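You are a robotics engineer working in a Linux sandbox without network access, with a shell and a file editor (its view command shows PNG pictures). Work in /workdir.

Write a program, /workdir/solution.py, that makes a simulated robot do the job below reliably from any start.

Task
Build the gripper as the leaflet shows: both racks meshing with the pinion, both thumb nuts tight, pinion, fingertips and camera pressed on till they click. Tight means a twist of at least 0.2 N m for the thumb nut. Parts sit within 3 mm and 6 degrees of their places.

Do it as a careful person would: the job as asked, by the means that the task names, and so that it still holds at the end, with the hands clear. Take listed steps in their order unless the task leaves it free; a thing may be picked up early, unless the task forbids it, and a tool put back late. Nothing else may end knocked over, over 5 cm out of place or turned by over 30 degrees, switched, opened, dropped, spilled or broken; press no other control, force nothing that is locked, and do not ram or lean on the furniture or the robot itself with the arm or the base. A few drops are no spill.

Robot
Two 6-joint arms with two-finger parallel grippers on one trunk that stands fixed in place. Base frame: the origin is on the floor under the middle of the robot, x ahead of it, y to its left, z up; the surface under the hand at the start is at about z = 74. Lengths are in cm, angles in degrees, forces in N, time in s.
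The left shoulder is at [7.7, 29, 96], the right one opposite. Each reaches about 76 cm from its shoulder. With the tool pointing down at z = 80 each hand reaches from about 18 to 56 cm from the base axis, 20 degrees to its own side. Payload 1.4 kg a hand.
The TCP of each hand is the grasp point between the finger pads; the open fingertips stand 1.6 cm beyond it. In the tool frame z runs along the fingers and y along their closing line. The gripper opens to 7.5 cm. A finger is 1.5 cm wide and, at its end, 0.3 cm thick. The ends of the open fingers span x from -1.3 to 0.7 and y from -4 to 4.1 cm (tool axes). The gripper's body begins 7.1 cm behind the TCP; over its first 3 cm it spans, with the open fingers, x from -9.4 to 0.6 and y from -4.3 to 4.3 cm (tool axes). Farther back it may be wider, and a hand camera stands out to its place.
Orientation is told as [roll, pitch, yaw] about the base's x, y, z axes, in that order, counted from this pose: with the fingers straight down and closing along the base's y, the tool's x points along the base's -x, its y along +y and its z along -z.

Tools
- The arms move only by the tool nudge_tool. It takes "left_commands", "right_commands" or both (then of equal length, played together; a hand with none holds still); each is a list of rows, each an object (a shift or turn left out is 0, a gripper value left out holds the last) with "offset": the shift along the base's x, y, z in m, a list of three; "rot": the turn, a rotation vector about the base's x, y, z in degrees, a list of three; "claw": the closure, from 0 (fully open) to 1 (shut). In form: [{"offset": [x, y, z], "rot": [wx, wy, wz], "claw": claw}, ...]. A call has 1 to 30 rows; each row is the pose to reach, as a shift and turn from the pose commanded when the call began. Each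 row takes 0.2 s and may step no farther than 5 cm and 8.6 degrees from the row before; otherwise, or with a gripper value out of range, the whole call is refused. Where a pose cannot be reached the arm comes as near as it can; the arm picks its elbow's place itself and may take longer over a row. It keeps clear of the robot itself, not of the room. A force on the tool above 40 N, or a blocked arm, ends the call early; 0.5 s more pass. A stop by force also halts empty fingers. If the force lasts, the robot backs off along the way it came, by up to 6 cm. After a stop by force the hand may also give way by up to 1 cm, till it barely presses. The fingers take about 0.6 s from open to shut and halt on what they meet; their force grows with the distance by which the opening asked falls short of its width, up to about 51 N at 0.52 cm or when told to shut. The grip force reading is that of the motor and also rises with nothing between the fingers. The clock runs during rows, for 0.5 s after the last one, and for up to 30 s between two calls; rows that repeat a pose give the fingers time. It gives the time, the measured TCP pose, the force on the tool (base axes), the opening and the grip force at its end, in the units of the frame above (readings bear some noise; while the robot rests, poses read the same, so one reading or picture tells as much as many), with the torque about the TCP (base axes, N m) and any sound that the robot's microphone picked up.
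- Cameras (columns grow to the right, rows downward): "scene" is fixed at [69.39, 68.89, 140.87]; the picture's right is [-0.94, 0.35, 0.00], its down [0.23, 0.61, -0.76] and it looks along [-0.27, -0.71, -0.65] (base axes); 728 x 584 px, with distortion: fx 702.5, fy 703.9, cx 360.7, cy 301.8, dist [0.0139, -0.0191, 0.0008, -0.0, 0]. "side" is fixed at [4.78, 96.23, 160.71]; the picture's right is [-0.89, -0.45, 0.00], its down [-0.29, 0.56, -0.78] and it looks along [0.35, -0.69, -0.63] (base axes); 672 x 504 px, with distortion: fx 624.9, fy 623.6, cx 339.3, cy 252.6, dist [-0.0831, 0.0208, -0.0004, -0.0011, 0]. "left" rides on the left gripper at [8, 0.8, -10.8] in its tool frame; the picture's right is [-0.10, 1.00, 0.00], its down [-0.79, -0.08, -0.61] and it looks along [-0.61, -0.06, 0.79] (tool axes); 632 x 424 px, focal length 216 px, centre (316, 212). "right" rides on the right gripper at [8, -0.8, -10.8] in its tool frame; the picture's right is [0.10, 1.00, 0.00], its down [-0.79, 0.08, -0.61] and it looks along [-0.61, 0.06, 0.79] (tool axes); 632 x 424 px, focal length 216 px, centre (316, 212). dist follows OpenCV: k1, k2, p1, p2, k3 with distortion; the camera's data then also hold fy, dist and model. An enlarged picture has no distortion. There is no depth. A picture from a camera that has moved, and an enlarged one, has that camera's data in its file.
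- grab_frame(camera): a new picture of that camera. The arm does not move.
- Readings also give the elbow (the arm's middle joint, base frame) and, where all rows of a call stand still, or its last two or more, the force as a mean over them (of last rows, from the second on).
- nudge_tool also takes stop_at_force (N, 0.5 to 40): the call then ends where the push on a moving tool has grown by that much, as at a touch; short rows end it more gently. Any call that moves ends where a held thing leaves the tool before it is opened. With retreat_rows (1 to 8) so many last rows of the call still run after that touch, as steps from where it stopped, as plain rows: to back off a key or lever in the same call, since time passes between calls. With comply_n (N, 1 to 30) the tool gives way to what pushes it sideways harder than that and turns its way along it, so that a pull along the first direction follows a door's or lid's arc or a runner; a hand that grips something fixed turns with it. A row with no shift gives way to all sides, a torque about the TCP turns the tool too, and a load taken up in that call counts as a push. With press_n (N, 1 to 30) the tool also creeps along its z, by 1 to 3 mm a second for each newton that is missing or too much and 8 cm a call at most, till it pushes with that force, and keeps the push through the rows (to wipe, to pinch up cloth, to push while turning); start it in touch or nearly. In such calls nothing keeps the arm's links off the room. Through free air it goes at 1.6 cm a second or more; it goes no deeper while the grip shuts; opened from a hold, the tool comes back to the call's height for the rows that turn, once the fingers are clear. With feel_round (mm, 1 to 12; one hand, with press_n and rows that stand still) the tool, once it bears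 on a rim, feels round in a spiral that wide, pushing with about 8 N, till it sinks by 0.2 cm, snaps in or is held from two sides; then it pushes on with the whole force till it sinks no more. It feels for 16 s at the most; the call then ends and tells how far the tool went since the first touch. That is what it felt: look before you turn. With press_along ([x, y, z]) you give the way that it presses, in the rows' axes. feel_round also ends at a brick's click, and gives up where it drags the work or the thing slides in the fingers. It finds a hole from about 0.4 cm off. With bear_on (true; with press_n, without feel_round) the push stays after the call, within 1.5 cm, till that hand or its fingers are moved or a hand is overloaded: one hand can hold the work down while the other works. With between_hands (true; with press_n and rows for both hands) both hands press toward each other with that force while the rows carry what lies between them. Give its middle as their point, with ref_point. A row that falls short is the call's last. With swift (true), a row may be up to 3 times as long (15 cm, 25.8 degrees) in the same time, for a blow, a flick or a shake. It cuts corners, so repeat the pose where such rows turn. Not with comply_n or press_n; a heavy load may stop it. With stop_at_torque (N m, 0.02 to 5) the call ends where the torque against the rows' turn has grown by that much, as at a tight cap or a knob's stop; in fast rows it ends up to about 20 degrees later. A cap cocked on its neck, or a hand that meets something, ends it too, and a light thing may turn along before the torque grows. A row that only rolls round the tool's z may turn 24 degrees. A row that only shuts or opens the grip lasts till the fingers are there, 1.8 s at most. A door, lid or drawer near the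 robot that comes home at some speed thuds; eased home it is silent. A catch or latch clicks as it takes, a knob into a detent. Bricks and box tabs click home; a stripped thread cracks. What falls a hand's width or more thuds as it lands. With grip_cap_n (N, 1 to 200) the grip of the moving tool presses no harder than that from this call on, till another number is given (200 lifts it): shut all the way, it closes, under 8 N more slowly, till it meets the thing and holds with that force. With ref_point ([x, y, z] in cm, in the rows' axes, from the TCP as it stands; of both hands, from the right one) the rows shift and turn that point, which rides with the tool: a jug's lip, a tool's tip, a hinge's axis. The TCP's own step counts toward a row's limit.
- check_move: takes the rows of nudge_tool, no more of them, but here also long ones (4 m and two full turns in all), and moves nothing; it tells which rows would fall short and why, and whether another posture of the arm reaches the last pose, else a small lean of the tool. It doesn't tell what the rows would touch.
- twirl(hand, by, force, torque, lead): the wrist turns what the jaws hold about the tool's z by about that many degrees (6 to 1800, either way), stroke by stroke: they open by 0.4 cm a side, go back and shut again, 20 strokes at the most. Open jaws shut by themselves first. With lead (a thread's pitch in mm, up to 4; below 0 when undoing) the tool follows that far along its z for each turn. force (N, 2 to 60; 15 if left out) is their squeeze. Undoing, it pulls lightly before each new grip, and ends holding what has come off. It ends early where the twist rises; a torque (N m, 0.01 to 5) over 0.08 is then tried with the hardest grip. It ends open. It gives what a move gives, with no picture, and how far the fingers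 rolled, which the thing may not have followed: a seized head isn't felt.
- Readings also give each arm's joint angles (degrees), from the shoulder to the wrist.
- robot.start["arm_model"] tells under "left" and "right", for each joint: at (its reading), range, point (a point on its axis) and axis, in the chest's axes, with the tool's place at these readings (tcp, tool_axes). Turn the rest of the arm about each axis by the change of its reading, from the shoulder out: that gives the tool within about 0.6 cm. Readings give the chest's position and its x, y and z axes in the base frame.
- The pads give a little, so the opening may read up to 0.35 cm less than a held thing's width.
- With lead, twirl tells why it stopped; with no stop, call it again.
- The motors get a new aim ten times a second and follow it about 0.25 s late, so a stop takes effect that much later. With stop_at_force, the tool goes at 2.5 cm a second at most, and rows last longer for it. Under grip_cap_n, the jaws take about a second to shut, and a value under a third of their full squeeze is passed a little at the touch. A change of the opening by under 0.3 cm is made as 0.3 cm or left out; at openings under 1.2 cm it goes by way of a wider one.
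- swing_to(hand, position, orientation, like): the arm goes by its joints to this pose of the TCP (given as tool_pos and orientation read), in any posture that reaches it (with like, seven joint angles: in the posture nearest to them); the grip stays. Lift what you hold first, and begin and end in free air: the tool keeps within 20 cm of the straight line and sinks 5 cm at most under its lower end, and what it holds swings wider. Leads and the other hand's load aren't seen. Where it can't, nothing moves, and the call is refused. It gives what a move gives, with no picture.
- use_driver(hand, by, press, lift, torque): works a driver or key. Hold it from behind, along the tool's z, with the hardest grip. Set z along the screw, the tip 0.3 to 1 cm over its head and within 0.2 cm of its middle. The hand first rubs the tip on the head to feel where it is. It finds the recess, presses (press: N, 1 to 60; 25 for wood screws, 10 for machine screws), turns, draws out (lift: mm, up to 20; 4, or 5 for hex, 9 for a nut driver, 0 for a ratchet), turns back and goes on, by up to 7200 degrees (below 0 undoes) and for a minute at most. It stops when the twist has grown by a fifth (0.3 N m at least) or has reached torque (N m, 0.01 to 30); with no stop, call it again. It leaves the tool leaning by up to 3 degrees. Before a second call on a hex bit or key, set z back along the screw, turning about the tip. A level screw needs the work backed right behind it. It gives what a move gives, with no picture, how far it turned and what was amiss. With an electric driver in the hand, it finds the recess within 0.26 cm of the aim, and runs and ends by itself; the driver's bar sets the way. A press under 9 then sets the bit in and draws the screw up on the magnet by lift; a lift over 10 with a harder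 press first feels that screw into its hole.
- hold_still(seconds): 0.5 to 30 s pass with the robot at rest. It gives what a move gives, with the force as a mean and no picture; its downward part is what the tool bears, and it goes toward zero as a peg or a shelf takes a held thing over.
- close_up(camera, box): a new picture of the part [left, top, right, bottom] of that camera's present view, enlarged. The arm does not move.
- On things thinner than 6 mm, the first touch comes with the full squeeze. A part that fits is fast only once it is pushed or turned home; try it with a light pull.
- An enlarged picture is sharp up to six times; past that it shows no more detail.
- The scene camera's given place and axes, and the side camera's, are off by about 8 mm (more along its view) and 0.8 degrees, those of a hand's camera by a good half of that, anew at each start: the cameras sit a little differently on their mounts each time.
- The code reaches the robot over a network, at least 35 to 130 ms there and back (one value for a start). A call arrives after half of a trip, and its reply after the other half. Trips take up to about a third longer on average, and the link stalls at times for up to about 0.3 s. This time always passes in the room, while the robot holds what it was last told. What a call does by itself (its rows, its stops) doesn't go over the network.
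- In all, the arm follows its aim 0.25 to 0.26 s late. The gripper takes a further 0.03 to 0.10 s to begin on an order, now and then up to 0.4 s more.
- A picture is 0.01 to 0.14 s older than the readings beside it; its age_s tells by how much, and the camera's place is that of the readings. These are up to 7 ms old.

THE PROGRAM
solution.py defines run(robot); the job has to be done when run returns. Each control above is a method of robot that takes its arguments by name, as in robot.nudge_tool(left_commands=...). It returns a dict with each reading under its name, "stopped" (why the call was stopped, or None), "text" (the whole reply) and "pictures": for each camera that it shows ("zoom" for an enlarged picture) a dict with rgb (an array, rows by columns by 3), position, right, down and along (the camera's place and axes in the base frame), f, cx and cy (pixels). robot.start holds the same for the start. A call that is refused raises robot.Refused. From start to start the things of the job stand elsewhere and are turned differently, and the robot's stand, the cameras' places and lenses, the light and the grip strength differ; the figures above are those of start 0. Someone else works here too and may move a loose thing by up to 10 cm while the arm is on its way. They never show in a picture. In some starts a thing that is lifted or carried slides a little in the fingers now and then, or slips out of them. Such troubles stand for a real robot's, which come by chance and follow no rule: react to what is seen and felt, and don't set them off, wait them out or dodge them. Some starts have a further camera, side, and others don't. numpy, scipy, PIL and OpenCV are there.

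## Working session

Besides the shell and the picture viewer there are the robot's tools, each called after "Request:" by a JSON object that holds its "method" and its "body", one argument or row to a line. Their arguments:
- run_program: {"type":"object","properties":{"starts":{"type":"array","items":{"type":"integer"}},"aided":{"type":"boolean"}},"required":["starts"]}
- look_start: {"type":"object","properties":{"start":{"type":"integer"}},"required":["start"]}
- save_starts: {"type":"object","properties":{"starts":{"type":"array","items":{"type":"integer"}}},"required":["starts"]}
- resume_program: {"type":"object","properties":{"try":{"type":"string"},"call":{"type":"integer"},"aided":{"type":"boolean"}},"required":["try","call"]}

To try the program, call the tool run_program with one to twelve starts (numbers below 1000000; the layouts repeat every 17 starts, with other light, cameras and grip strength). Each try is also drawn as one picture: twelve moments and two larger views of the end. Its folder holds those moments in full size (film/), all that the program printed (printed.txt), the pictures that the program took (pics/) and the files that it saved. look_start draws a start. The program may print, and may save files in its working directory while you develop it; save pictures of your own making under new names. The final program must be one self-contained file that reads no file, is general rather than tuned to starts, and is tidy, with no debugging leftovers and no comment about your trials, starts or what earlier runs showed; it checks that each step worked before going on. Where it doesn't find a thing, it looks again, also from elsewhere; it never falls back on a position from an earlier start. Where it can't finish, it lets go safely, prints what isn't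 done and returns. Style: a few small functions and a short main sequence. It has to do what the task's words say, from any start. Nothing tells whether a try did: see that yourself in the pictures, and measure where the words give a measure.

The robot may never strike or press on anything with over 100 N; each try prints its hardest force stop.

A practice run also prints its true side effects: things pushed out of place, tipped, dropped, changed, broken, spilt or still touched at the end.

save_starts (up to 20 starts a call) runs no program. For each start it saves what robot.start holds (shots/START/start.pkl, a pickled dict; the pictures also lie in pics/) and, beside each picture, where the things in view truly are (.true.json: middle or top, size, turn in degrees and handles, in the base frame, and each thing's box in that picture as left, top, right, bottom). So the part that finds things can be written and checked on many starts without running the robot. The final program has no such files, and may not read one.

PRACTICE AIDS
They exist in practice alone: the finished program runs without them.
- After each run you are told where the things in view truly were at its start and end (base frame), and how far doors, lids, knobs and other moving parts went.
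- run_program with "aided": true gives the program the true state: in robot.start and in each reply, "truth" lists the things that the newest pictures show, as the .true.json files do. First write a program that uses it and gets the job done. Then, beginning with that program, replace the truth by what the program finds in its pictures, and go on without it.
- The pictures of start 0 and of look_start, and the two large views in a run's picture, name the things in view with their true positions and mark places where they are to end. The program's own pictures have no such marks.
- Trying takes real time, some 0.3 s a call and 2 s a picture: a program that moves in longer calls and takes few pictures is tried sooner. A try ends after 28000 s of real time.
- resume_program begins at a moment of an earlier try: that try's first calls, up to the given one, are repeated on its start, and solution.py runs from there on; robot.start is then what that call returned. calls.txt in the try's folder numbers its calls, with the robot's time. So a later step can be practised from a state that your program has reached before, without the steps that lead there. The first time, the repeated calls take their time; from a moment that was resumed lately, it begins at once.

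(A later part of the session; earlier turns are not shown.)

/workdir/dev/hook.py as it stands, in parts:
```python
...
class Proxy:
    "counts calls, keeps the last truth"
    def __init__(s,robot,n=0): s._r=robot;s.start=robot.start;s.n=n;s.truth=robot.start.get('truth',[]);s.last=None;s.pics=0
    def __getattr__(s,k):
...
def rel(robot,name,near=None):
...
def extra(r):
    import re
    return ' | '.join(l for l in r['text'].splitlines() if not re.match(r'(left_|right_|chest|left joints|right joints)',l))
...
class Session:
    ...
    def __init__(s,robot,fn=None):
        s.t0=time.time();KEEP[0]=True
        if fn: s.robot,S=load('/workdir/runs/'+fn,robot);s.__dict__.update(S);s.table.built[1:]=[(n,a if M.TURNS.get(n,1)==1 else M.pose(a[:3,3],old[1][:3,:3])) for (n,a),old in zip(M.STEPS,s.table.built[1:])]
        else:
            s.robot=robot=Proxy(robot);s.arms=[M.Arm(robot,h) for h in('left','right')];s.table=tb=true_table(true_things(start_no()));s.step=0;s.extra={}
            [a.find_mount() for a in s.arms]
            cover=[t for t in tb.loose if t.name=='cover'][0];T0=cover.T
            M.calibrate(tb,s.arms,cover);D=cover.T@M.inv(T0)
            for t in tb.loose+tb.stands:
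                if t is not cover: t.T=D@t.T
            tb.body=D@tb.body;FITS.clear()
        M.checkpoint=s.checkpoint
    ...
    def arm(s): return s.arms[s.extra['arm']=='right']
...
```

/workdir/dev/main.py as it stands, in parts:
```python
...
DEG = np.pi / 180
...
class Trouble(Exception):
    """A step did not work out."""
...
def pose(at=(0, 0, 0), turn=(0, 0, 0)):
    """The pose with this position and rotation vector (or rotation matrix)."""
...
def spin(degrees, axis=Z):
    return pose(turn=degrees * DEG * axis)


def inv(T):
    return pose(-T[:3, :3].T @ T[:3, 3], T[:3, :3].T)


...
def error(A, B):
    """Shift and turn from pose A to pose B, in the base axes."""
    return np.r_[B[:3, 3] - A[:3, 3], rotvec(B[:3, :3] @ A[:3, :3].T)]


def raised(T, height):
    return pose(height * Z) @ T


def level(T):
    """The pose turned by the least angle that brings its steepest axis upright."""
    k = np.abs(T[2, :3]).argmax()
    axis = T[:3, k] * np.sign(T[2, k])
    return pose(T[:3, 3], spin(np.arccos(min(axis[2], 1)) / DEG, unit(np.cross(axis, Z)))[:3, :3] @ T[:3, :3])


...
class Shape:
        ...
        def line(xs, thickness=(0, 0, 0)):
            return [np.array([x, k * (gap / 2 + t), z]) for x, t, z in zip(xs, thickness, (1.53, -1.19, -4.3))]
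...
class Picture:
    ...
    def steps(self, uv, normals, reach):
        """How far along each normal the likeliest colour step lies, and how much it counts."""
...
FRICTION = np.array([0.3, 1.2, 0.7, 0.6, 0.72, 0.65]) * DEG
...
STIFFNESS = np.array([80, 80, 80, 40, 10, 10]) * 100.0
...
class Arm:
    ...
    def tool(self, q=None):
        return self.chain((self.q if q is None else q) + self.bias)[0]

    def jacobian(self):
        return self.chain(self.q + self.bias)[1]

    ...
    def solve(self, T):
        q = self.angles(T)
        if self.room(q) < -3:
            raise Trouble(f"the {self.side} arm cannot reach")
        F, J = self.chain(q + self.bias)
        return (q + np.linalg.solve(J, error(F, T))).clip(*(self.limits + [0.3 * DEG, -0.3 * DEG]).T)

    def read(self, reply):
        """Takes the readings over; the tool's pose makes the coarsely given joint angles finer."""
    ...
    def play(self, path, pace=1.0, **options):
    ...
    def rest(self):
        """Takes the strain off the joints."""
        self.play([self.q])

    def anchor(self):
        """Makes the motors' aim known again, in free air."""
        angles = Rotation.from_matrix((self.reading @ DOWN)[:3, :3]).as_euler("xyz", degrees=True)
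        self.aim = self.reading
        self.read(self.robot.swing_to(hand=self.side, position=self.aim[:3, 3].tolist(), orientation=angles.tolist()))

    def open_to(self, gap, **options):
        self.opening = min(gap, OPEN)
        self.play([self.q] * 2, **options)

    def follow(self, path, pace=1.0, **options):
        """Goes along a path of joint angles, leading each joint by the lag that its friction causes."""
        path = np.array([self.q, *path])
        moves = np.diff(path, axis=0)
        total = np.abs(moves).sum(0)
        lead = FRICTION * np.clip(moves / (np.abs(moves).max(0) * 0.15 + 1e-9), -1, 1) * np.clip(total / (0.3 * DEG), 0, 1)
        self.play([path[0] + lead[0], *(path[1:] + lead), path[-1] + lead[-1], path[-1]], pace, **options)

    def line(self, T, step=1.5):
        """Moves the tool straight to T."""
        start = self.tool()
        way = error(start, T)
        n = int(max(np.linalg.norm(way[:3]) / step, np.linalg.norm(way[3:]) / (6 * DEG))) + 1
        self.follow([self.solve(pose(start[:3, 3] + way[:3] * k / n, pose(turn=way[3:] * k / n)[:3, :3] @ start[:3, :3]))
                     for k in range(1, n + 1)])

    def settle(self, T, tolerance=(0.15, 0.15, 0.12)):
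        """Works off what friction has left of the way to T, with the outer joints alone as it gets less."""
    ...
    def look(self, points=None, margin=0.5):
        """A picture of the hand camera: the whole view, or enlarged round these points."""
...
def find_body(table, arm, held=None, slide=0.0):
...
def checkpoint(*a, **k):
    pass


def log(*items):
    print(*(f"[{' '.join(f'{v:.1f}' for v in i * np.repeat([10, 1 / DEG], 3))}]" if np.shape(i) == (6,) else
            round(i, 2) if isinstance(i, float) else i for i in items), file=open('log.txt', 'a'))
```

Request:
{"method": "resume_program", "body": {
  "try": "024_start7",
  "call": 309,
  "aided": true
}}

```text
start 7: the program crashed; ended at 482 s after 0 calls; force stops 0; side effects: grip nut0 is still touched; picture: runs/025_start7/film.png
truly, at the start (base frame, cm): gripper body middle [39.0, 20.5, 77.8], turned 119.0 degrees; servo middle [28.2, 40.9, 76.2], turned 92.0 degrees; ball bearing middle [27.2, 31.7, 75.5], turned -65.0 degrees; cover plate middle [36.2, 6.9, 75.7], turned -2.0 degrees; gear rack middle [46.7, 39.1, 76.4], turned 62.0 degrees; black spacer middle [38.5, 45.3, 75.1], turned -174.0 degrees; gripper finger middle [54.9, 15.6, 77.0], turned -87.0 degrees; gear rack middle [56.4, 37.1, 76.4], turned -87.0 degrees; black spacer middle [49.8, 23.1, 75.1], turned -166.0 degrees; gripper finger middle [57.1, -8.0, 77.0], turned -55.0 degrees; brass pinion middle [40.1, 53.4, 74.9], turned 79.0 degrees; thumb nut middle [23.3, 23.2, 74.6], turned -121.0 degrees; rubber fingertip middle [39.9, -11.5, 74.7], turned -160.0 degrees; thumb nut middle [21.5, 18.0, 74.6], turned 17.0 degrees; rubber fingertip middle [31.5, -7.1, 74.7], turned -28.0 degrees;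 wrist camera middle [46.1, 31.9, 74.8], turned 101.0 degrees
truly, at the end (base frame, cm): gripper body middle [39.0, 20.6, 77.8], turned 120.0 degrees; ball bearing middle [38.2, 20.1, 79.7], turned -113.0 degrees; cover plate middle [38.1, 20.1, 79.9], turned -60.0 degrees; gear rack middle [39.7, 20.9, 79.1], turned -60.0 degrees; gripper finger middle [54.9, 15.6, 77.0], turned -87.0 degrees; gear rack middle [36.8, 19.0, 79.1], turned 119.0 degrees; black spacer middle [35.5, 24.6, 78.4], turned 175.0 degrees; gripper finger middle [57.1, -8.0, 77.0], turned -55.0 degrees; brass pinion middle [38.2, 20.1, 79.3], turned -108.0 degrees; thumb nut middle [35.6, 24.6, 81.4], turned 1.0 degrees; rubber fingertip middle [39.9, -11.5, 74.7], turned -160.0 degrees; thumb nut middle [21.5, 18.0, 74.6], turned 17.0 degrees; rubber fingertip middle [31.5, -7.1, 74.7], turned -28.0 degrees; wrist camera middle [46.1, 31.9, 74.8], turned 101.0 degrees; bearing stand middle [27.4, 31.8, 74.8], turned 115.0 degrees; cover rest middle [36.2, 6.9, 74.7], turned -92.0 degrees
Traceback (most recent call last):
  File "solution.py", line 28, in run
    s=Session(robot,'024_start7/8entered_309.pkl');s.steps(9)
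                                                   ~~~~~~~^^^
  File "/workdir/dev/hook.py", line 131, in steps
    e=s.extra;M.seat(s.table,s.arm(),e['held'],e['width'],e['at']);M.log('TRUE',rel(s.robot,e['held'].name));s.step+=1
              ~~~~~~^^^^^^^^^^^^^^^^^^^^^^^^^^^^^^^^^^^^^^^^^^^^^^
  File "solution.py", line 12, in seat
    h=(arm.tool()@held.T)[2,3]-(tb.body@at)[2,3];tell('start')
                                                 ~~~~^^^^^^^^^
  File "solution.py", line 9, in tell
    r=r or robot.last;log(tag,error(arm.tool()@held.T,tb.body@at),arm.gap,r[arm.side+'_grip_force'],np.degrees(arm.q).round().tolist(),r[arm.side+'_torque'],extra(r),rel(robot,'nut'),'real %.0f'%(time.time()-t0))
                                                                          ~^^^^^^^^^^^^^^^^^^^^^^^^
TypeError: 'NoneType' object is not subscriptable
```

```bash
cd /workdir; cat $(ls -d runs/* | tail -1)/log.txt | cut -c1-260
```

```text
cat: runs/025_start7/log.txt: No such file or directory
```

```bash
cd /workdir && sed -i 's/s.last=None;s.pics=0/s.last=robot.start;s.pics=0/' dev/hook.py && sed -i "s/r=r or robot.last;log(tag/r=r or arm.reply or robot.last;log(tag/; s/^    t0=time.time()/    t0=time.time();arm.rest()/" solution.py
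```

```text
(no output)
```

Request:
{"method": "resume_program", "body": {
  "try": "024_start7",
  "call": 309,
  "aided": true
}}

```text
start 7: the program ran to its end; ended at 832 s after 123 calls; force stops 0; side effects: grip nut0 is still touched; picture: runs/026_start7/film.png
truly, at the start (base frame, cm): gripper body middle [39.0, 20.5, 77.8], turned 119.0 degrees; servo middle [28.2, 40.9, 76.2], turned 92.0 degrees; ball bearing middle [27.2, 31.7, 75.5], turned -65.0 degrees; cover plate middle [36.2, 6.9, 75.7], turned -2.0 degrees; gear rack middle [46.7, 39.1, 76.4], turned 62.0 degrees; black spacer middle [38.5, 45.3, 75.1], turned -174.0 degrees; gripper finger middle [54.9, 15.6, 77.0], turned -87.0 degrees; gear rack middle [56.4, 37.1, 76.4], turned -87.0 degrees; black spacer middle [49.8, 23.1, 75.1], turned -166.0 degrees; gripper finger middle [57.1, -8.0, 77.0], turned -55.0 degrees; brass pinion middle [40.1, 53.4, 74.9], turned 79.0 degrees; thumb nut middle [23.3, 23.2, 74.6], turned -121.0 degrees; rubber fingertip middle [39.9, -11.5, 74.7], turned -160.0 degrees; thumb nut middle [21.5, 18.0, 74.6], turned 17.0 degrees; rubber fingertip middle [31.5, -7.1, 74.7], turned -28.0 degrees; wrist camera middle [46.1, 31.9, 74.8], turned 101.0 degrees
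truly, at the end (base frame, cm): gripper body middle [38.9, 20.7, 77.8], turned 117.0 degrees; ball bearing middle [38.1, 20.3, 79.7], turned -117.0 degrees; cover plate middle [38.0, 20.3, 79.8], turned -63.0 degrees; gear rack middle [39.6, 21.0, 79.1], turned -63.0 degrees; black spacer middle [40.3, 15.6, 78.3], turned -154.0 degrees; gripper finger middle [54.9, 15.6, 77.0], turned -87.0 degrees; gear rack middle [36.6, 19.3, 79.1], turned 116.0 degrees; black spacer middle [35.7, 24.9, 78.3], turned 172.0 degrees; gripper finger middle [57.1, -8.0, 77.0], turned -55.0 degrees; brass pinion middle [38.1, 20.3, 79.3], turned -112.0 degrees; thumb nut middle [35.7, 24.9, 80.8], turned -16.0 degrees; rubber fingertip middle [39.9, -11.5, 74.7], turned -160.0 degrees; thumb nut middle [21.5, 18.0, 74.6], turned 17.0 degrees; rubber fingertip middle [31.5, -7.1, 74.7], turned -28.0 degrees; wrist camera middle [46.1, 31.9, 74.8], turned 101.0 degrees; bearing stand middle [27.4, 31.8, 74.8], turned 115.0 degrees
TROUBLE end (5.19 -0.01 foot 6.2 top 7.5 yaw -133 tilt 0) body [38.9, 20.7, 77.8] 117.0
```

```bash
cd /workdir; cat $(ls -d runs/* | tail -1)/log.txt | cut -c1-260
```

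```text
start [0.9 1.8 -7.2 -0.3 -1.5 0.2] 2.38 54.4 [30.0 200.0 1180.0 2406.4 5156.6 3838.8] [-0.2, -0.11, 0.01] t: 482.5 (5.16 -0.01 foot 6.8 top 8.1 yaw -119 tilt 0) body [39.0, 20.6, 77.8] 120.0 real 2
body 0.59 [0.3 0.3 -0.2 1.2 0.5 -0.2]
end [-0.5 -1.1 -6.0 -1.7 -0.5 179.3] 3.42 16.8 [170.0 130.0 1270.0 2234.5 5042.0 -5615.0] [-0.09, -0.08, 0.08] t: 488.9 (5.16 -0.01 foot 6.7 top 8.0 yaw 63 tilt 0) body [39.0, 20.6, 77.8] 120.0 real 19
body 0.53 [-0.2 -0.3 -0.5 -0.3 -0.2 0.6]
back [0.2 0.3 -7.3 0.7 -0.2 1.0] 3.42 0.0 [30.0 190.0 1190.0 2349.1 5156.6 3781.5] [0.02, 0.04, -0.05] t: 496.6 (5.16 -0.01 foot 6.7 top 8.0 yaw 63 tilt 0) body [39.0, 20.6, 77.8] 120.0 real 24
body 0.59 [-0.4 -1.1 0.9 0.3 0.3 -0.9]
end [-0.8 -1.6 -6.2 -0.3 -1.5 179.3] 3.42 10.2 [170.0 140.0 1260.0 2291.8 5099.3 -5615.0] [-0.11, -0.08, 0.07] t: 507.0 (5.16 -0.01 foot 6.7 top 8.0 yaw -114 tilt 0) body [39.0, 20.6, 77.8] 120.0 real 43
body 0.52 [0.3 0.8 -1.0 -0.2 -0.3 0.8]
back [0.5 0.9 -7.4 0.8 -0.1 1.0] 3.42 0.0 [30.0 190.0 1200.0 2349.1 5156.6 3781.5] [-0.01, 0.0, -0.07] t: 514.7 (5.16 -0.01 foot 6.7 top 8.0 yaw -114 tilt 0) body [39.0, 20.6, 77.8] 120.0 real 48
body 0.58 [0.1 -0.4 0.8 0.3 0.2 -0.9]
end [-0.6 -1.0 -6.1 -0.5 -1.7 179.1] 3.39 9.8 [180.0 140.0 1260.0 2291.8 5099.3 -5615.0] [-0.12, -0.09, 0.11] t: 524.8 (5.25 -0.06 foot 6.6 top 7.9 yaw 75 tilt 0) body [39.0, 20.5, 77.8] 120.0 real 71
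body 0.51 [-0.6 0.4 -0.3 -0.3 -0.1 0.8]
back [-0.2 -0.5 -4.8 0.7 -0.2 0.8] 3.39 0.1 [30.0 190.0 1190.0 2291.8 5156.6 3781.5] [-0.01, -0.02, -0.04] t: 532.4 (5.25 -0.06 foot 6.6 top 7.9 yaw 75 tilt 0) body [39.0, 20.5, 77.8] 120.0 real 77
body 0.6 [0.5 -0.5 0.5 0.3 0.0 -0.9]
end [0.2 -0.3 -3.9 -1.0 -1.5 179.0] 3.39 9.8 [180.0 140.0 1260.0 2234.5 5099.3 -5615.0] [-0.1, -0.1, 0.12] t: 542.1 (5.16 -0.01 foot 6.6 top 7.9 yaw -103 tilt 0) body [39.0, 20.6, 77.8] 120.0 real 98
body 0.53 [0.1 0.7 -0.3 -0.4 -0.1 0.9]
back [-0.0 0.3 -5.8 0.6 -0.2 0.9] 3.39 0.1 [30.0 190.0 1190.0 2291.8 5156.6 3781.5] [0.01, 0.02, -0.1] t: 549.8 (5.16 -0.01 foot 6.6 top 7.9 yaw -103 tilt 0) body [39.0, 20.6, 77.8] 120.0 real 103
body 0.59 [-0.2 -0.3 0.4 0.3 0.2 -0.8]
end [-0.8 -1.2 -5.1 -0.8 -1.3 179.2] 3.39 10.4 [170.0 140.0 1260.0 2234.5 5042.0 -5615.0] [-0.08, -0.07, 0.06] t: 558.6 (5.25 -0.06 foot 6.5 top 7.8 yaw 77 tilt 0) body [39.0, 20.5, 77.8] 120.0 real 120
body 0.58 [-1.2 -0.2 0.0 -1.0 -0.1 0.2]
back [0.4 1.3 -5.0 -0.1 -0.0 0.3] 3.39 0.0 [30.0 190.0 1200.0 2291.8 5156.6 3838.8] [0.03, -0.03, -0.06] t: 566.3 (5.25 -0.06 foot 6.5 top 7.8 yaw 77 tilt 0) body [39.0, 20.5, 77.8] 120.0 real 124
body 0.59 [1.5 0.6 -0.2 0.9 -0.0 -0.1]
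end [-0.6 -1.7 -4.5 -0.8 -1.0 179.2] 3.39 9.1 [170.0 140.0 1260.0 2234.5 5042.0 -5615.0] [-0.11, -0.06, 0.08] t: 575.7 (5.16 -0.01 foot 6.5 top 7.8 yaw -103 tilt 0) body [39.0, 20.6, 77.8] 120.0 real 148
body 0.56 [-1.1 -0.5 -0.3 -0.9 -0.2 0.2]
back [1.0 1.3 -4.5 -0.1 -0.2 0.5] 3.39 0.2 [30.0 190.0 1200.0 2291.8 5156.6 3781.5] [-0.01, -0.01, -0.04] t: 583.3 (5.16 -0.01 foot 6.5 top 7.8 yaw -103 tilt 0) body [39.0, 20.6, 77.8] 120.0 real 153
body 0.6 [1.1 0.8 0.3 1.0 0.2 -0.2]
end [-0.8 -1.8 -3.7 -0.5 -1.3 179.5] 3.39 9.1 [170.0 140.0 1260.0 2234.5 5042.0 -5672.3] [-0.14, -0.05, 0.08] t: 594.8 (5.16 -0.01 foot 6.4 top 7.7 yaw 76 tilt 0) body [39.0, 20.6, 77.8] 120.0 real 173
body 0.56 [-1.1 -1.0 -0.1 -1.0 -0.2 0.3]
back [-0.7 0.1 -3.7 -0.1 -0.4 0.7] 3.39 0.1 [30.0 190.0 1190.0 2291.8 5156.6 3781.5] [0.01, -0.02, -0.05] t: 602.4 (5.16 -0.01 foot 6.4 top 7.7 yaw 76 tilt 0) body [39.0, 20.6, 77.8] 120.0 real 178
body 0.57 [0.6 0.3 -0.0 0.8 0.1 -0.3]
end [-0.2 -0.1 -2.9 -1.5 -1.2 179.7] 3.39 9.8 [180.0 140.0 1270.0 2234.5 5099.3 -5615.0] [-0.03, -0.08, 0.05] t: 612.5 (5.16 -0.01 foot 6.4 top 7.7 yaw -103 tilt 0) body [39.0, 20.6, 77.8] 120.0 real 198
body 0.54 [0.2 0.6 -0.3 -0.0 0.1 0.8]
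back [0.6 0.1 -3.4 0.6 -0.2 1.1] 3.39 0.0 [30.0 190.0 1200.0 2291.8 5156.6 3781.5] [0.03, 0.0, -0.04] t: 620.2 (5.16 -0.01 foot 6.4 top 7.7 yaw -103 tilt 0) body [39.0, 20.6, 77.8] 120.0 real 205
body 0.6 [0.2 -0.3 0.4 0.3 0.0 -0.9]
end [-0.6 -1.5 -2.5 -0.6 -1.6 179.2] 3.39 10.0 [170.0 150.0 1260.0 2234.5 5099.3 -5615.0] [-0.07, -0.08, 0.06] t: 629.4 (5.16 -0.01 foot 6.3 top 7.6 yaw 77 tilt 0) body [39.0, 20.6, 77.8] 120.0 real 225
body 0.54 [-0.3 0.1 -0.5 -0.5 0.0 0.7]
back [0.7 0.7 -4.1 0.3 0.0 0.5] 3.39 0.0 [30.0 190.0 1200.0 2291.8 5156.6 3838.8] [-0.03, 0.01, -0.01] t: 644.3 (5.16 -0.01 foot 6.3 top 7.6 yaw 77 tilt 0) body [39.0, 20.6, 77.8] 120.0 real 234
body 0.6 [-0.0 -0.8 0.5 0.5 0.0 -0.9]
end [-0.5 -1.1 -3.0 -0.3 -1.1 178.7] 3.39 9.7 [170.0 150.0 1260.0 2234.5 5042.0 -5615.0] [-0.14, -0.08, 0.07] t: 655.8 (5.16 -0.01 foot 6.3 top 7.6 yaw -103 tilt 0) body [39.0, 20.6, 77.8] 120.0 real 259
body 0.55 [0.0 0.6 -0.6 -0.3 -0.2 1.0]
back [0.5 0.6 -3.8 0.6 -0.0 0.9] 3.39 0.1 [30.0 190.0 1200.0 2291.8 5156.6 3838.8] [0.01, 0.0, -0.05] t: 671.0 (5.16 -0.01 foot 6.3 top 7.6 yaw -103 tilt 0) body [39.0, 20.6, 77.8] 120.0 real 270
body 0.58 [0.1 -0.4 0.4 0.3 0.2 -0.9]
end [-1.2 -2.2 -2.5 -0.3 -1.7 179.3] 3.39 14.9 [170.0 150.0 1260.0 2234.5 5099.3 -5615.0] [-0.06, -0.05, 0.06] t: 681.2 (5.16 -0.01 foot 6.2 top 7.5 yaw 77 tilt 0) body [39.0, 20.6, 77.8] 120.0 real 292
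body 0.54 [-0.5 0.1 -0.1 -0.8 -0.3 0.6]
back [-0.4 -0.2 -2.4 0.3 -0.2 0.6] 3.39 0.1 [30.0 190.0 1200.0 2291.8 5156.6 3781.5] [-0.01, 0.06, -0.05] t: 688.8 (5.16 -0.01 foot 6.2 top 7.5 yaw 77 tilt 0) body [39.0, 20.6, 77.8] 120.0 real 297
body 0.59 [0.1 -0.3 0.4 0.7 0.3 -0.5]
end [-0.2 -0.3 -1.0 -0.8 -1.5 178.8] 3.39 9.8 [180.0 150.0 1270.0 2177.2 5099.3 -5557.7] [-0.06, -0.03, 0.13] t: 700.1 (5.16 -0.01 foot 6.2 top 7.5 yaw -102 tilt 0) body [39.0, 20.6, 77.8] 120.0 real 322
body 0.55 [0.4 0.7 -0.8 -0.3 -0.2 0.8]
back [1.5 1.3 -1.8 0.5 -0.1 1.1] 3.39 0.0 [30.0 190.0 1200.0 2234.5 5156.6 3781.5] [0.02, 0.03, -0.05] t: 707.9 (5.16 -0.01 foot 6.2 top 7.5 yaw -102 tilt 0) body [39.0, 20.6, 77.8] 120.0 real 326
body 0.61 [-0.2 -0.7 0.6 0.5 -0.0 -1.7]
end [-0.1 -0.6 -0.4 -0.5 -1.1 178.7] 3.39 11.7 [170.0 150.0 1260.0 2234.5 5042.0 -5672.3] [0.01, -0.01, 0.09] t: 719.9 (5.23 0.04 foot 6.2 top 7.5 yaw -128 tilt 0) body [39.0, 20.6, 77.8] 119.0 real 348
body 0.56 [-0.3 0.3 -0.7 -0.8 0.1 0.5]
back [-0.7 1.4 -1.5 0.3 -0.1 -0.1] 3.39 0.0 [30.0 200.0 1200.0 2234.5 5156.6 3781.5] [0.01, 0.05, -0.06] t: 729.2 (5.23 0.04 foot 6.2 top 7.5 yaw -128 tilt 0) body [39.0, 20.6, 77.8] 119.0 real 354
body 0.57 [0.8 0.8 1.0 0.8 -0.1 -0.8]
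end [-0.9 -1.7 0.2 -1.0 -1.1 178.2] 3.42 9.6 [170.0 150.0 1270.0 2177.2 5042.0 -5672.3] [-0.03, 0.05, 0.12] t: 741.5 (5.19 -0.05 foot 6.2 top 7.5 yaw -130 tilt 0) body [39.0, 20.6, 77.8] 119.0 real 374
body 0.62 [-0.7 -0.1 -0.3 -1.2 -0.2 0.4]
back [-0.6 1.6 0.2 0.4 -0.2 -0.8] 3.42 0.1 [20.0 200.0 1200.0 2234.5 5156.6 3781.5] [0.02, -0.02, -0.05] t: 752.2 (5.19 -0.05 foot 6.2 top 7.5 yaw -130 tilt 0) body [39.0, 20.6, 77.8] 119.0 real 381
body 0.57 [0.3 0.1 0.2 1.0 0.0 -1.1]
end [-0.1 0.2 1.7 -1.4 -1.1 177.2] 3.39 8.8 [170.0 150.0 1270.0 2177.2 5042.0 -5615.0] [-0.08, -0.09, 0.14] t: 764.1 (5.17 0.04 foot 6.2 top 7.5 yaw -130 tilt 0) body [39.0, 20.6, 77.8] 118.0 real 402
body 0.63 [-0.4 0.4 -0.2 -1.1 -0.1 0.4]
back [0.5 0.5 -0.7 -0.4 -0.4 -1.8] 3.39 0.1 [20.0 200.0 1200.0 2234.5 5156.6 3781.5] [0.02, -0.02, -0.02] t: 773.5 (5.17 0.04 foot 6.2 top 7.5 yaw -130 tilt 0) body [39.0, 20.6, 77.8] 118.0 real 409
body 0.58 [0.7 0.4 0.1 1.2 -0.0 -0.4]
end [0.0 -1.2 0.6 -0.9 -1.1 176.8] 3.39 9.6 [170.0 150.0 1260.0 2234.5 5042.0 -5615.0] [-0.07, -0.04, 0.15] t: 785.0 (5.26 -0.01 foot 6.2 top 7.5 yaw -131 tilt 0) body [39.0, 20.6, 77.8] 118.0 real 428
body 0.63 [-1.1 -0.8 -0.3 -1.2 -0.0 0.1]
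back [0.4 1.0 -0.7 -0.1 -0.4 -1.6] 3.39 0.0 [20.0 200.0 1200.0 2234.5 5156.6 3781.5] [0.03, -0.03, -0.07] t: 792.7 (5.26 -0.01 foot 6.2 top 7.5 yaw -131 tilt 0) body [39.0, 20.6, 77.8] 118.0 real 434
body 0.55 [0.9 1.3 0.4 0.8 -0.2 -0.5]
end [-0.8 0.1 0.5 -1.8 -0.3 176.8] 3.39 10.6 [170.0 150.0 1270.0 2177.2 5042.0 -5672.3] [-0.1, 0.0, 0.17] t: 803.5 (5.19 -0.01 foot 6.2 top 7.5 yaw -132 tilt 0) body [38.9, 20.6, 77.8] 117.0 real 453
body 0.63 [-1.0 -1.0 -0.4 -0.8 0.3 0.1]
back [1.3 0.2 0.5 0.0 -0.7 -2.2] 3.39 0.2 [20.0 200.0 1200.0 2234.5 5156.6 3781.5] [-0.01, -0.05, -0.06] t: 811.2 (5.19 -0.01 foot 6.2 top 7.5 yaw -132 tilt 0) body [38.9, 20.6, 77.8] 117.0 real 461
body 0.55 [0.5 1.5 0.4 0.9 -0.2 -1.2]
end [-0.4 0.2 1.6 -1.9 -1.1 176.0] 3.39 10.1 [170.0 150.0 1270.0 2177.2 5099.3 -5672.3] [-0.02, -0.07, -0.02] t: 823.2 (5.19 -0.01 foot 6.2 top 7.5 yaw -133 tilt 0) body [38.9, 20.7, 77.8] 117.0 real 481
body 0.62 [-0.7 -0.6 -0.3 -0.8 0.2 0.3]
back [-0.4 0.6 -0.6 -0.0 -0.6 -2.9] 3.39 0.0 [20.0 200.0 1200.0 2234.5 5156.6 3781.5] [0.0, -0.05, -0.06] t: 831.0 (5.19 -0.01 foot 6.2 top 7.5 yaw -133 tilt 0) body [38.9, 20.7, 77.8] 117.0 real 486
```

```bash
cd /workdir
grep -n "" runs/026_start7/calls.txt | awk '{print substr($0,1,110)}' | sed -n '385,402p'
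```

```text
385:385 688.9 s close_up
386:386 690.1 s nudge_tool
387:387 700.1 s nudge_tool
388:388 701.1 s nudge_tool
389:389 701.2 s close_up
390:390 707.9 s nudge_tool
391:391 708.0 s close_up
392:392 709.1 s nudge_tool
393:393 719.9 s nudge_tool
394:394 721.0 s nudge_tool
395:395 721.1 s close_up
396:396 727.6 s nudge_tool
397:397 727.7 s close_up
398:398 729.2 s nudge_tool
399:399 730.3 s nudge_tool
400:400 741.5 s nudge_tool
401:401 742.5 s nudge_tool
402:402 742.6 s close_up
```

```bash
cd /workdir && cat > solution.py <<'E'
import sys; sys.path.insert(0,'/workdir/dev')
from hook import *
from main import *
def rolled(arm,start,axis,deg,sink=0,step=7.0):
    return [arm.solve(pose(axis-sink*s*Z)@spin(deg*s)@pose(-axis)@start) for s in np.linspace(0,1,int(abs(deg)/step)+2)[1:]]
def seat(tb,arm,held,width,at):
    robot=arm.robot;robot.n=390;arm.read(robot.start);arm.opening=3.4;arm.anchor()
    def tell(tag,r=None):
        r=r or arm.reply;log(tag,error(arm.tool()@held.T,tb.body@at),arm.gap,r[arm.side+'_grip_force'],np.degrees(arm.q).round(1).tolist(),r[arm.side+'_torque'],r[arm.side+'_wrist_force'],extra(r),rel(robot,'nut'),'real %.0f'%(time.time()-t0))
    t0=time.time()
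    yaw=level(arm.tool()@held.T);yaw[:3,3]=0
    goal=lambda:pose((tb.body@at)[:3,3]+.05*Z)@yaw@inv(held.T)
    for k in range(2):
        find_body(tb,arm);axis=(tb.body@at)[:3,3];tell('back')
        arm.open_to(0,grip_cap_n=14);y0=arm.q[5]
        try: arm.follow(rolled(arm,arm.tool(),axis,-180,.05,15),2.5,swift=True,stop_at_torque=.06)
        except Trouble as e: log(e)
        r=robot.last
        arm.open_to(width+.9,grip_cap_n=200);find_body(tb,arm);tell('end',r)
        arm.follow(rolled(arm,goal(),axis,(arm.q[5]-y0)/DEG,0,20)[::-1][1:]+[arm.solve(goal())],2.8,swift=True)
    find_body(tb,arm);axis=(tb.body@at)[:3,3];arm.settle(goal())
    arm.open_to(0);start=arm.tool()
    def load(force):
        J=arm.jacobian();l=-force*(J[2]+np.cross(J[3:].T,axis-arm.tool()[:3,3])[:,2])/STIFFNESS
        return l+FRICTION*np.clip(l/FRICTION,-1,1)*[0,1,.5,0,0,0]
    arm.play([arm.q+load(20)*s for s in(.3,.6,1,1)]);tell('pressed')
    for k in range(1,16):
        q=arm.solve(pose(axis)@spin(-2*k)@pose(-axis)@start)
        try: arm.play([q+load(20)]*2,stop_at_torque=.3)
        except Trouble as e: log(e)
        r=arm.reply;arm.look(axis[None]+[[1,1,1],[-1,-1,0]],1.5);tell('%d lag %.2f'%(k,(arm.q[5]-q[5])/DEG),r)
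        if arm.q[5]-q[5]>3.4*DEG: break
    arm.rest();arm.open_to(width+.9);arm.line(raised(arm.tool(),4));find_body(tb,arm);tell('done')
    tb.built.append(('nut',at));S.step=9;S.checkpoint('begin')
    raise Trouble('end')
M.seat=seat
def run(robot):
    global S
    S=Session(robot,'024_start7/8entered_309.pkl');S.steps(9)
E
```

```text
(no output)
```

Request:
{"method": "resume_program", "body": {
  "try": "026_start7",
  "call": 390,
  "aided": true
}}

```text
start 7: the program ran to its end; ended at 758 s after 50 calls; force stops 0; side effects: none; picture: runs/027_start7/film.png
truly, at the start (base frame, cm): gripper body middle [39.0, 20.5, 77.8], turned 119.0 degrees; servo middle [28.2, 40.9, 76.2], turned 92.0 degrees; ball bearing middle [27.2, 31.7, 75.5], turned -65.0 degrees; cover plate middle [36.2, 6.9, 75.7], turned -2.0 degrees; gear rack middle [46.7, 39.1, 76.4], turned 62.0 degrees; black spacer middle [38.5, 45.3, 75.1], turned -174.0 degrees; gripper finger middle [54.9, 15.6, 77.0], turned -87.0 degrees; gear rack middle [56.4, 37.1, 76.4], turned -87.0 degrees; black spacer middle [49.8, 23.1, 75.1], turned -166.0 degrees; gripper finger middle [57.1, -8.0, 77.0], turned -55.0 degrees; brass pinion middle [40.1, 53.4, 74.9], turned 79.0 degrees; thumb nut middle [23.3, 23.2, 74.6], turned -121.0 degrees; rubber fingertip middle [39.9, -11.5, 74.7], turned -160.0 degrees; thumb nut middle [21.5, 18.0, 74.6], turned 17.0 degrees; rubber fingertip middle [31.5, -7.1, 74.7], turned -28.0 degrees; wrist camera middle [46.1, 31.9, 74.8], turned 101.0 degrees
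truly, at the end (base frame, cm): gripper body middle [38.9, 20.6, 77.8], turned 118.0 degrees; ball bearing middle [38.0, 20.2, 79.7], turned -115.0 degrees; cover plate middle [38.0, 20.1, 79.8], turned -62.0 degrees; gear rack middle [39.6, 20.8, 79.1], turned -62.0 degrees; gripper finger middle [54.9, 15.6, 77.0], turned -87.0 degrees; gear rack middle [36.6, 19.1, 79.1], turned 118.0 degrees; black spacer middle [35.6, 24.7, 78.3], turned 173.0 degrees; gripper finger middle [57.1, -8.0, 77.0], turned -55.0 degrees; brass pinion middle [38.0, 20.2, 79.3], turned -110.0 degrees; thumb nut middle [35.6, 24.7, 80.8], turned -25.0 degrees; rubber fingertip middle [39.9, -11.5, 74.7], turned -160.0 degrees; thumb nut middle [21.5, 18.0, 74.6], turned 17.0 degrees; rubber fingertip middle [31.5, -7.1, 74.7], turned -28.0 degrees; wrist camera middle [46.1, 31.9, 74.8], turned 101.0 degrees; bearing stand middle [27.4, 31.8, 74.8], turned 115.0 degrees; cover rest middle [36.2, 6.9, 74.7], turned -92.0 degrees
TROUBLE end (5.17 0.04 foot 6.2 top 7.5 yaw -143 tilt 0) body [38.9, 20.6, 77.8] 118.0
```

```bash
cd /workdir; cat $(ls -d runs/* | tail -1)/log.txt | cut -c1-290
```

```text
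body 0.6 [-1.1 -0.3 -0.1 0.1 0.2 -0.2]
back [0.9 2.2 -1.6 -0.2 -0.2 0.7] 3.39 0.0 [30.0 191.0 1203.0 2251.7 5173.8 3804.4] [0.03, 0.0, 0.0] [-0.9, -0.5, 0.0] t: 708.7 (5.16 -0.01 foot 6.2 top 7.5 yaw -102 tilt 0) body [39.0, 20.6, 77.8] 120.0 real 1
body 0.6 [0.5 -0.0 -0.1 1.1 0.0 -1.5]
end [0.0 -3.5 -0.4 -1.0 -0.8 178.4] 3.42 12.8 [166.0 143.0 1270.0 2188.7 5053.5 -5683.7] [-0.07, 0.0, 0.17] [-0.6, 0.5, 0.1] t: 716.7 (5.19 -0.05 foot 6.2 top 7.5 yaw -128 tilt 0) body [38.9, 20.6, 77.8] 119.0 real 13
body 0.55 [-0.2 0.5 -0.4 -0.7 0.1 0.4]
back [1.1 0.6 -0.3 0.3 -0.4 0.5] 3.42 0.0 [26.0 198.0 1197.0 2257.5 5168.1 3735.7] [0.01, 0.04, -0.05] [2.2, 0.3, -0.4] t: 721.3 (5.19 -0.05 foot 6.2 top 7.5 yaw -128 tilt 0) body [38.9, 20.6, 77.8] 119.0 real 16
body 0.6 [0.3 -0.2 0.5 0.9 -0.0 -0.6]
end [-2.9 -4.9 1.5 -1.4 -2.8 178.6] 3.42 9.4 [169.0 151.0 1266.0 2165.8 5116.5 -5683.7] [-0.08, -0.05, 0.16] [1.3, -0.8, -0.2] t: 728.9 (5.19 -0.05 foot 6.2 top 7.5 yaw -129 tilt 0) body [38.9, 20.6, 77.8] 119.0 real 28
body 0.54 [-0.5 0.3 -0.6 -0.9 0.1 0.6]
pressed [1.8 -0.7 0.8 -0.2 -0.7 0.5] 2.35 54.0 [27.0 202.0 1195.0 2274.6 5196.7 3747.1] [0.09, -0.02, -0.05] [-1.8, 1.0, 20.1] t: 736.2 (5.19 -0.05 foot 6.2 top 7.5 yaw -129 tilt 0) body [38.9, 20.6, 77.8] 119.0 real 35
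1 lag 1.77 [2.2 0.3 1.2 -0.2 -1.2 0.8] 2.35 54.0 [29.0 206.0 1191.0 2303.3 5196.7 3741.4] [0.14, -0.13, 0.16] [-3.0, -0.1, 20.8] t: 737.2 (5.19 -0.05 foot 6.2 top 7.5 yaw -129 tilt 0) body [38.9, 20.6, 77.8] 119.0 real 37
2 lag 2.52 [2.0 0.0 1.2 -0.1 -1.1 1.9] 2.35 54.5 [28.0 207.0 1190.0 2297.6 5191.0 3678.4] [0.26, -0.04, 0.32] [-1.7, -1.5, 20.5] t: 738.4 (5.19 -0.05 foot 6.2 top 7.5 yaw -130 tilt 0) body [38.9, 20.6, 77.8] 119.0 real 40
3 lag 2.51 [2.1 0.3 1.3 0.1 -1.1 3.8] 2.35 53.8 [29.0 209.0 1187.0 2297.6 5179.5 3569.5] [0.27, -0.01, 0.26] [-1.5, 0.5, 21.2] t: 739.6 (5.19 -0.05 foot 6.2 top 7.5 yaw -132 tilt 0) body [38.9, 20.6, 77.8] 119.0 real 43
4 lag 2.68 [2.1 0.4 1.4 0.3 -1.2 5.5] 2.35 53.7 [29.0 212.0 1183.0 2309.0 5168.1 3472.1] [0.27, -0.05, 0.31] [-1.0, -0.8, 20.6] t: 740.7 (5.19 -0.05 foot 6.2 top 7.5 yaw -134 tilt 0) body [38.9, 20.6, 77.8] 119.0 real 45
5 lag 2.82 [2.2 0.4 1.5 0.3 -1.1 7.3] 2.35 53.6 [30.0 213.0 1182.0 2303.3 5162.3 3374.7] [0.23, 0.08, 0.35] [-1.1, 0.4, 21.3] t: 741.9 (5.19 -0.05 foot 6.2 top 7.5 yaw -135 tilt 0) body [38.9, 20.6, 77.8] 119.0 real 48
6 lag 3.02 [2.3 0.4 1.7 0.4 -1.6 9.0] 2.35 53.8 [31.0 219.0 1174.0 2337.7 5156.6 3283.0] [0.14, -0.11, 0.36] [-1.9, 1.0, 20.6] t: 743.0 (5.17 0.04 foot 6.2 top 7.5 yaw -136 tilt 0) body [38.9, 20.6, 77.8] 118.0 real 51
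7 lag 3.27 [2.3 0.3 1.6 0.5 -1.4 10.7] 2.35 54.1 [32.0 219.0 1174.0 2326.2 5150.9 3191.4] [0.15, 0.11, 0.42] [-0.9, 0.3, 20.0] t: 744.4 (5.17 0.04 foot 6.2 top 7.5 yaw -137 tilt 0) body [38.9, 20.6, 77.8] 118.0 real 54
8 lag 3.33 [2.1 0.2 1.6 0.7 -1.3 12.5] 2.35 53.7 [32.0 221.0 1172.0 2326.2 5139.4 3088.2] [0.17, 0.04, 0.42] [-1.5, -0.8, 19.6] t: 745.5 (5.17 0.04 foot 6.2 top 7.5 yaw -138 tilt 0) body [38.9, 20.6, 77.8] 118.0 real 56
9 lag 3.06 [2.2 0.2 1.9 0.7 -1.5 14.8] 2.38 53.9 [34.0 225.0 1167.0 2337.7 5139.4 2967.9] [0.05, 0.15, 0.43] [2.4, 0.1, 19.2] t: 746.7 (5.17 0.04 foot 6.2 top 7.5 yaw -139 tilt 0) body [38.9, 20.6, 77.8] 118.0 real 59
10 lag 3.07 [2.1 0.2 2.2 0.6 -1.2 16.8] 2.38 53.9 [36.0 225.0 1167.0 2320.5 5139.4 2864.8] [0.07, 0.17, 0.37] [0.3, 0.4, 18.5] t: 747.9 (5.17 0.04 foot 6.2 top 7.5 yaw -139 tilt 0) body [38.9, 20.6, 77.8] 118.0 real 62
11 lag 2.79 [2.2 0.2 2.6 0.6 -1.3 19.1] 2.38 53.5 [38.0 228.0 1164.0 2320.5 5139.4 2744.5] [0.1, 0.13, 0.33] [-0.9, 0.4, 19.0] t: 749.1 (5.17 0.04 foot 6.2 top 7.5 yaw -140 tilt 0) body [38.9, 20.6, 77.8] 118.0 real 64
12 lag 2.51 [2.3 0.1 3.0 0.7 -1.4 21.4] 2.38 53.9 [40.0 231.0 1161.0 2326.2 5139.4 2624.1] [-0.04, -0.04, 0.31] [-0.5, -0.1, 18.8] t: 750.2 (5.17 0.04 foot 6.2 top 7.5 yaw -140 tilt 0) body [38.9, 20.6, 77.8] 118.0 real 67
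13 lag 2.35 [2.4 0.0 3.4 0.5 -1.5 23.6] 2.38 53.9 [43.0 234.0 1158.0 2331.9 5145.2 2515.3] [-0.02, 0.06, 0.26] [-1.4, 1.9, 17.6] t: 751.4 (5.17 0.04 foot 6.2 top 7.5 yaw -140 tilt 0) body [38.9, 20.6, 77.8] 118.0 real 69
14 lag 1.79 [2.4 -0.0 3.9 0.5 -1.3 26.3] 2.38 54.1 [46.0 235.0 1157.0 2320.5 5145.2 2377.8] [0.08, 0.2, 0.13] [0.3, 0.3, 19.2] t: 752.5 (5.17 0.04 foot 6.2 top 7.5 yaw -141 tilt 0) body [38.9, 20.6, 77.8] 118.0 real 72
15 lag 1.59 [2.4 0.0 3.9 0.5 -1.2 28.5] 2.38 54.0 [48.0 236.0 1156.0 2314.7 5139.4 2263.2] [0.05, 0.31, 0.12] [0.0, 0.3, 17.6] t: 753.7 (5.17 0.04 foot 6.2 top 7.5 yaw -143 tilt 0) body [38.9, 20.6, 77.8] 118.0 real 75
body 0.65 [-1.0 -0.5 0.2 -0.4 -0.7 -1.3]
done [1.2 2.4 -37.8 0.7 -1.1 27.0] 3.36 0.0 [47.0 185.0 1119.0 2784.6 5093.6 2268.9] [-0.02, -0.06, 0.03] [-0.6, -0.6, 0.0] t: 757.4 (5.17 0.04 foot 6.2 top 7.5 yaw -143 tilt 0) body [38.9, 20.6, 77.8] 118.0 real 81
```

```bash
cd /workdir && grep -c heard runs/027_start7/replies.txt; python3 - <<'E'
s=open('solution.py').read()
a=s.index("    find_body(tb,arm);axis=(tb.body@at)[:3,3];arm.settle(goal())");b=s.index("    arm.rest();arm.open_to(width+.9);arm.line")
s=s[:a]+'''    find_body(tb,arm);axis=(tb.body@at)[:3,3];arm.settle(goal())
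    arm.open_to(0);start=arm.tool();tell('gripped')
    for k in (3,6,9,12,16,20,25,30,36,42,50,58,55,53,51,49,47,45,42,38):
        q=arm.solve(pose(axis)@spin(-k)@pose(-axis)@start)
        arm.play([q])
        r=arm.reply;arm.look(axis[None]+[[1,1,1],[-1,-1,0]],1.5);tell('%d lag %.2f'%(k,(arm.q[5]-q[5])/DEG),r)
    arm.rest();start=arm.tool()
    try: arm.follow(rolled(arm,start,axis,-45,0,2),stop_at_torque=.25)
    except Trouble as e: log(e)
    r=arm.reply;arm.look(axis[None]+[[1,1,1],[-1,-1,0]],1.5);tell('stop',r)
'''+s[b:]
s=s.replace("for k in range(2):","for k in range(1):").replace("np.degrees(arm.q).round(1).tolist(),","")
open('solution.py','w').write(s)
E
```

```text
0
```

Request:
{"method": "resume_program", "body": {
  "try": "026_start7",
  "call": 390,
  "aided": true
}}

```text
start 7: the program ran to its end; ended at 753 s after 56 calls; force stops 0; side effects: none; picture: runs/028_start7/film.png
truly, at the start (base frame, cm): gripper body middle [39.0, 20.5, 77.8], turned 119.0 degrees; servo middle [28.2, 40.9, 76.2], turned 92.0 degrees; ball bearing middle [27.2, 31.7, 75.5], turned -65.0 degrees; cover plate middle [36.2, 6.9, 75.7], turned -2.0 degrees; gear rack middle [46.7, 39.1, 76.4], turned 62.0 degrees; black spacer middle [38.5, 45.3, 75.1], turned -174.0 degrees; gripper finger middle [54.9, 15.6, 77.0], turned -87.0 degrees; gear rack middle [56.4, 37.1, 76.4], turned -87.0 degrees; black spacer middle [49.8, 23.1, 75.1], turned -166.0 degrees; gripper finger middle [57.1, -8.0, 77.0], turned -55.0 degrees; brass pinion middle [40.1, 53.4, 74.9], turned 79.0 degrees; thumb nut middle [23.3, 23.2, 74.6], turned -121.0 degrees; rubber fingertip middle [39.9, -11.5, 74.7], turned -160.0 degrees; thumb nut middle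 [21.5, 18.0, 74.6], turned 17.0 degrees; rubber fingertip middle [31.5, -7.1, 74.7], turned -28.0 degrees; wrist camera middle [46.1, 31.9, 74.8], turned 101.0 degrees
truly, at the end (base frame, cm): gripper body middle [31.1, 21.3, 77.8], turned 34.0 degrees; servo middle [31.5, 22.6, 76.7], turned 34.0 degrees; ball bearing middle [30.6, 22.0, 79.7], turned 161.0 degrees; cover plate middle [30.6, 22.1, 79.8], turned -145.0 degrees; gear rack middle [31.5, 20.6, 79.1], turned -145.0 degrees; gripper finger middle [54.9, 15.6, 77.0], turned -87.0 degrees; gear rack middle [29.4, 23.3, 79.1], turned 34.0 degrees; gripper finger middle [57.1, -8.0, 77.0], turned -55.0 degrees; brass pinion middle [30.6, 22.0, 79.3], turned 166.0 degrees; thumb nut middle [34.9, 25.0, 80.8], turned -99.0 degrees; rubber fingertip middle [39.9, -11.5, 74.7], turned -160.0 degrees; thumb nut middle [21.5, 18.0, 74.6], turned 17.0 degrees; rubber fingertip middle [31.5, -7.1, 74.7], turned -28.0 degrees; wrist camera middle [46.1, 31.9, 74.8], turned 101.0 degrees; bearing stand middle [27.4, 31.8, 74.8], turned 115.0 degrees; cover rest middle [36.2, 6.9, 74.7], turned -92.0 degrees
TROUBLE the body is not where it was (5.22 -0.01 foot 6.2 top 7.5 yaw -133 tilt 0) body [31.1, 21.3, 77.8] 34.0
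```

```bash
cd /workdir; cat $(ls -d runs/* | tail -1)/log.txt | cut -c1-290 | sed 's/foot 6.2 top 7.5//; s/tilt 0//'
```

```text
body 0.6 [-1.1 -0.3 -0.1 0.1 0.2 -0.2]
back [0.9 2.2 -1.6 -0.2 -0.2 0.7] 3.39 0.0 [0.03, 0.0, 0.0] [-0.9, -0.5, 0.0] t: 708.6 (5.16 -0.01  yaw -102 ) body [39.0, 20.6, 77.8] 120.0 real 1
body 0.6 [0.4 1.0 0.0 1.3 0.1 -1.6]
end [-0.6 -1.4 -0.2 -0.8 -1.2 178.1] 3.39 12.0 [-0.11, -0.02, 0.18] [0.3, 0.3, 0.1] t: 716.6 (5.17 0.04  yaw -128 ) body [38.9, 20.6, 77.8] 118.0 real 13
body 0.55 [-0.7 -0.3 -0.7 -0.9 0.1 0.5]
gripped [0.7 0.1 -1.0 0.4 -0.2 0.0] 2.35 53.6 [-0.09, -0.02, -0.01] [-0.8, -0.5, -0.4] t: 722.6 (5.27 -0.10  yaw -129 ) body [38.9, 20.6, 77.8] 119.0 real 16
3 lag 1.89 [1.2 0.5 -1.1 0.3 -0.2 1.1] 2.35 54.1 [0.26, 0.27, 0.16] [-2.3, -1.2, 0.0] t: 723.4 (5.26 -0.01  yaw -130 ) body [38.8, 20.6, 77.8] 118.0 real 18
6 lag 2.11 [2.3 0.4 -0.9 0.4 -0.2 3.8] 2.35 53.6 [0.13, 0.19, 0.22] [-5.1, 0.5, 0.3] t: 724.4 (5.30 0.00  yaw -129 ) body [38.5, 20.5, 77.8] 115.0 real 20
9 lag 1.80 [2.6 -0.6 -0.7 0.4 -0.2 6.9] 2.35 53.5 [0.18, 0.12, 0.22] [-5.4, 0.2, 0.3] t: 725.5 (5.26 0.05  yaw -129 ) body [38.3, 20.5, 77.8] 112.0 real 23
12 lag 2.07 [3.0 -0.6 -0.7 0.5 -0.2 9.6] 2.35 53.6 [0.17, 0.24, 0.16] [-6.0, 0.5, 0.0] t: 726.4 (5.21 -0.08  yaw -130 ) body [38.0, 20.4, 77.8] 110.0 real 25
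16 lag 2.04 [2.5 -1.4 -0.7 0.4 -0.3 13.5] 2.35 53.7 [0.14, 0.12, 0.18] [-5.7, 0.3, 0.1] t: 727.4 (5.18 0.06  yaw -130 ) body [37.8, 20.3, 77.8] 106.0 real 27
20 lag 2.26 [2.5 -0.7 -0.8 0.4 -0.3 17.4] 2.35 54.2 [0.13, 0.19, 0.17] [-5.3, 0.0, 0.0] t: 728.3 (5.21 -0.01  yaw -130 ) body [37.5, 20.1, 77.8] 102.0 real 29
25 lag 2.15 [2.1 -0.9 -0.7 0.5 -0.3 22.5] 2.35 53.8 [0.05, 0.15, 0.18] [-5.8, 0.5, 0.3] t: 729.2 (5.26 0.02  yaw -130 ) body [37.1, 19.9, 77.8] 97.0 real 31
30 lag 2.22 [2.9 -0.2 -0.9 0.5 -0.4 27.5] 2.35 53.5 [0.2, 0.13, 0.16] [-6.5, -0.2, 0.5] t: 730.2 (5.24 0.07  yaw -130 ) body [36.6, 19.7, 77.8] 92.0 real 33
36 lag 2.40 [2.9 -0.2 -0.9 0.4 -0.3 33.4] 2.35 54.6 [-0.01, 0.21, 0.25] [-4.7, 0.1, 0.4] t: 731.1 (5.26 0.03  yaw -131 ) body [36.1, 19.6, 77.8] 87.0 real 35
42 lag 2.38 [3.7 -0.6 -1.0 0.5 -0.4 39.3] 2.35 54.5 [0.15, 0.1, 0.19] [-6.8, -0.2, -0.1] t: 732.2 (5.12 -0.04  yaw -131 ) body [35.5, 19.7, 77.8] 81.0 real 37
50 lag 2.02 [3.7 -0.8 -1.1 0.5 -0.4 47.7] 2.35 53.6 [0.16, 0.02, 0.19] [-7.2, 0.3, 0.6] t: 733.3 (5.15 -0.00  yaw -131 ) body [34.8, 19.7, 77.8] 73.0 real 40
58 lag 2.77 [4.7 0.2 -1.1 0.4 -0.4 55.1] 2.35 54.0 [0.09, 0.03, 0.22] [-5.1, 1.6, 0.0] t: 734.2 (5.19 -0.06  yaw -132 ) body [33.9, 19.7, 77.8] 66.0 real 42
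55 lag -0.62 [4.6 -1.4 -0.9 0.5 -0.6 55.6] 2.35 54.0 [0.05, -0.21, -0.06] [-7.4, 0.5, -0.3] t: 735.2 (5.17 0.03  yaw -131 ) body [33.9, 19.7, 77.8] 65.0 real 44
53 lag -1.33 [4.2 -1.4 -0.9 0.2 -0.6 54.5] 2.35 54.6 [-0.09, 0.09, -0.18] [-5.4, 0.2, -0.1] t: 736.2 (5.17 0.03  yaw -131 ) body [33.9, 19.7, 77.8] 65.0 real 46
51 lag -1.94 [4.0 -1.4 -0.9 0.2 -0.6 53.2] 2.35 54.0 [0.0, 0.05, -0.19] [-2.5, 0.3, -1.5] t: 737.1 (5.17 0.03  yaw -131 ) body [33.9, 19.7, 77.8] 65.0 real 48
49 lag -1.94 [4.3 -1.2 -0.9 0.1 -0.8 51.4] 2.32 54.4 [-0.05, -0.12, -0.19] [-3.9, 0.4, 0.5] t: 738.1 (5.28 -0.02  yaw -131 ) body [33.9, 19.6, 77.8] 66.0 real 50
47 lag -1.74 [5.2 -0.6 -1.1 0.2 -1.0 49.2] 2.32 53.4 [-0.07, -0.14, -0.22] [-3.9, 0.3, 0.0] t: 739.2 (5.16 -0.06  yaw -131 ) body [33.9, 19.6, 77.8] 67.0 real 53
45 lag -1.95 [5.6 -0.2 -1.1 0.2 -1.2 47.6] 2.32 53.7 [-0.13, -0.12, -0.2] [-2.8, 0.8, 0.2] t: 740.2 (5.20 0.07  yaw -130 ) body [34.0, 19.5, 77.8] 68.0 real 55
42 lag -2.15 [5.3 -0.4 -1.1 0.4 -1.2 44.7] 2.32 54.5 [0.03, -0.1, -0.23] [0.9, -1.1, 0.8] t: 741.1 (5.16 0.08  yaw -130 ) body [34.2, 19.5, 77.8] 70.0 real 57
38 lag -2.36 [5.3 -0.1 -1.1 0.5 -1.4 40.9] 2.32 54.0 [-0.08, -0.1, -0.22] [-0.4, -1.3, -0.4] t: 742.1 (5.24 0.03  yaw -129 ) body [34.4, 19.4, 77.8] 73.0 real 60
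stop [7.1 -2.1 -1.1 0.2 -1.7 84.1] 2.32 54.0 [0.07, -0.04, 0.19] [1.0, 0.1, 1.0] t: 748.9 (5.22 -0.01  yaw -133 ) body [31.1, 21.3, 77.8] 34.0 real 71
body 0.1 [-0.5 -0.7 -0.1 0.2 0.2 1.5]
```

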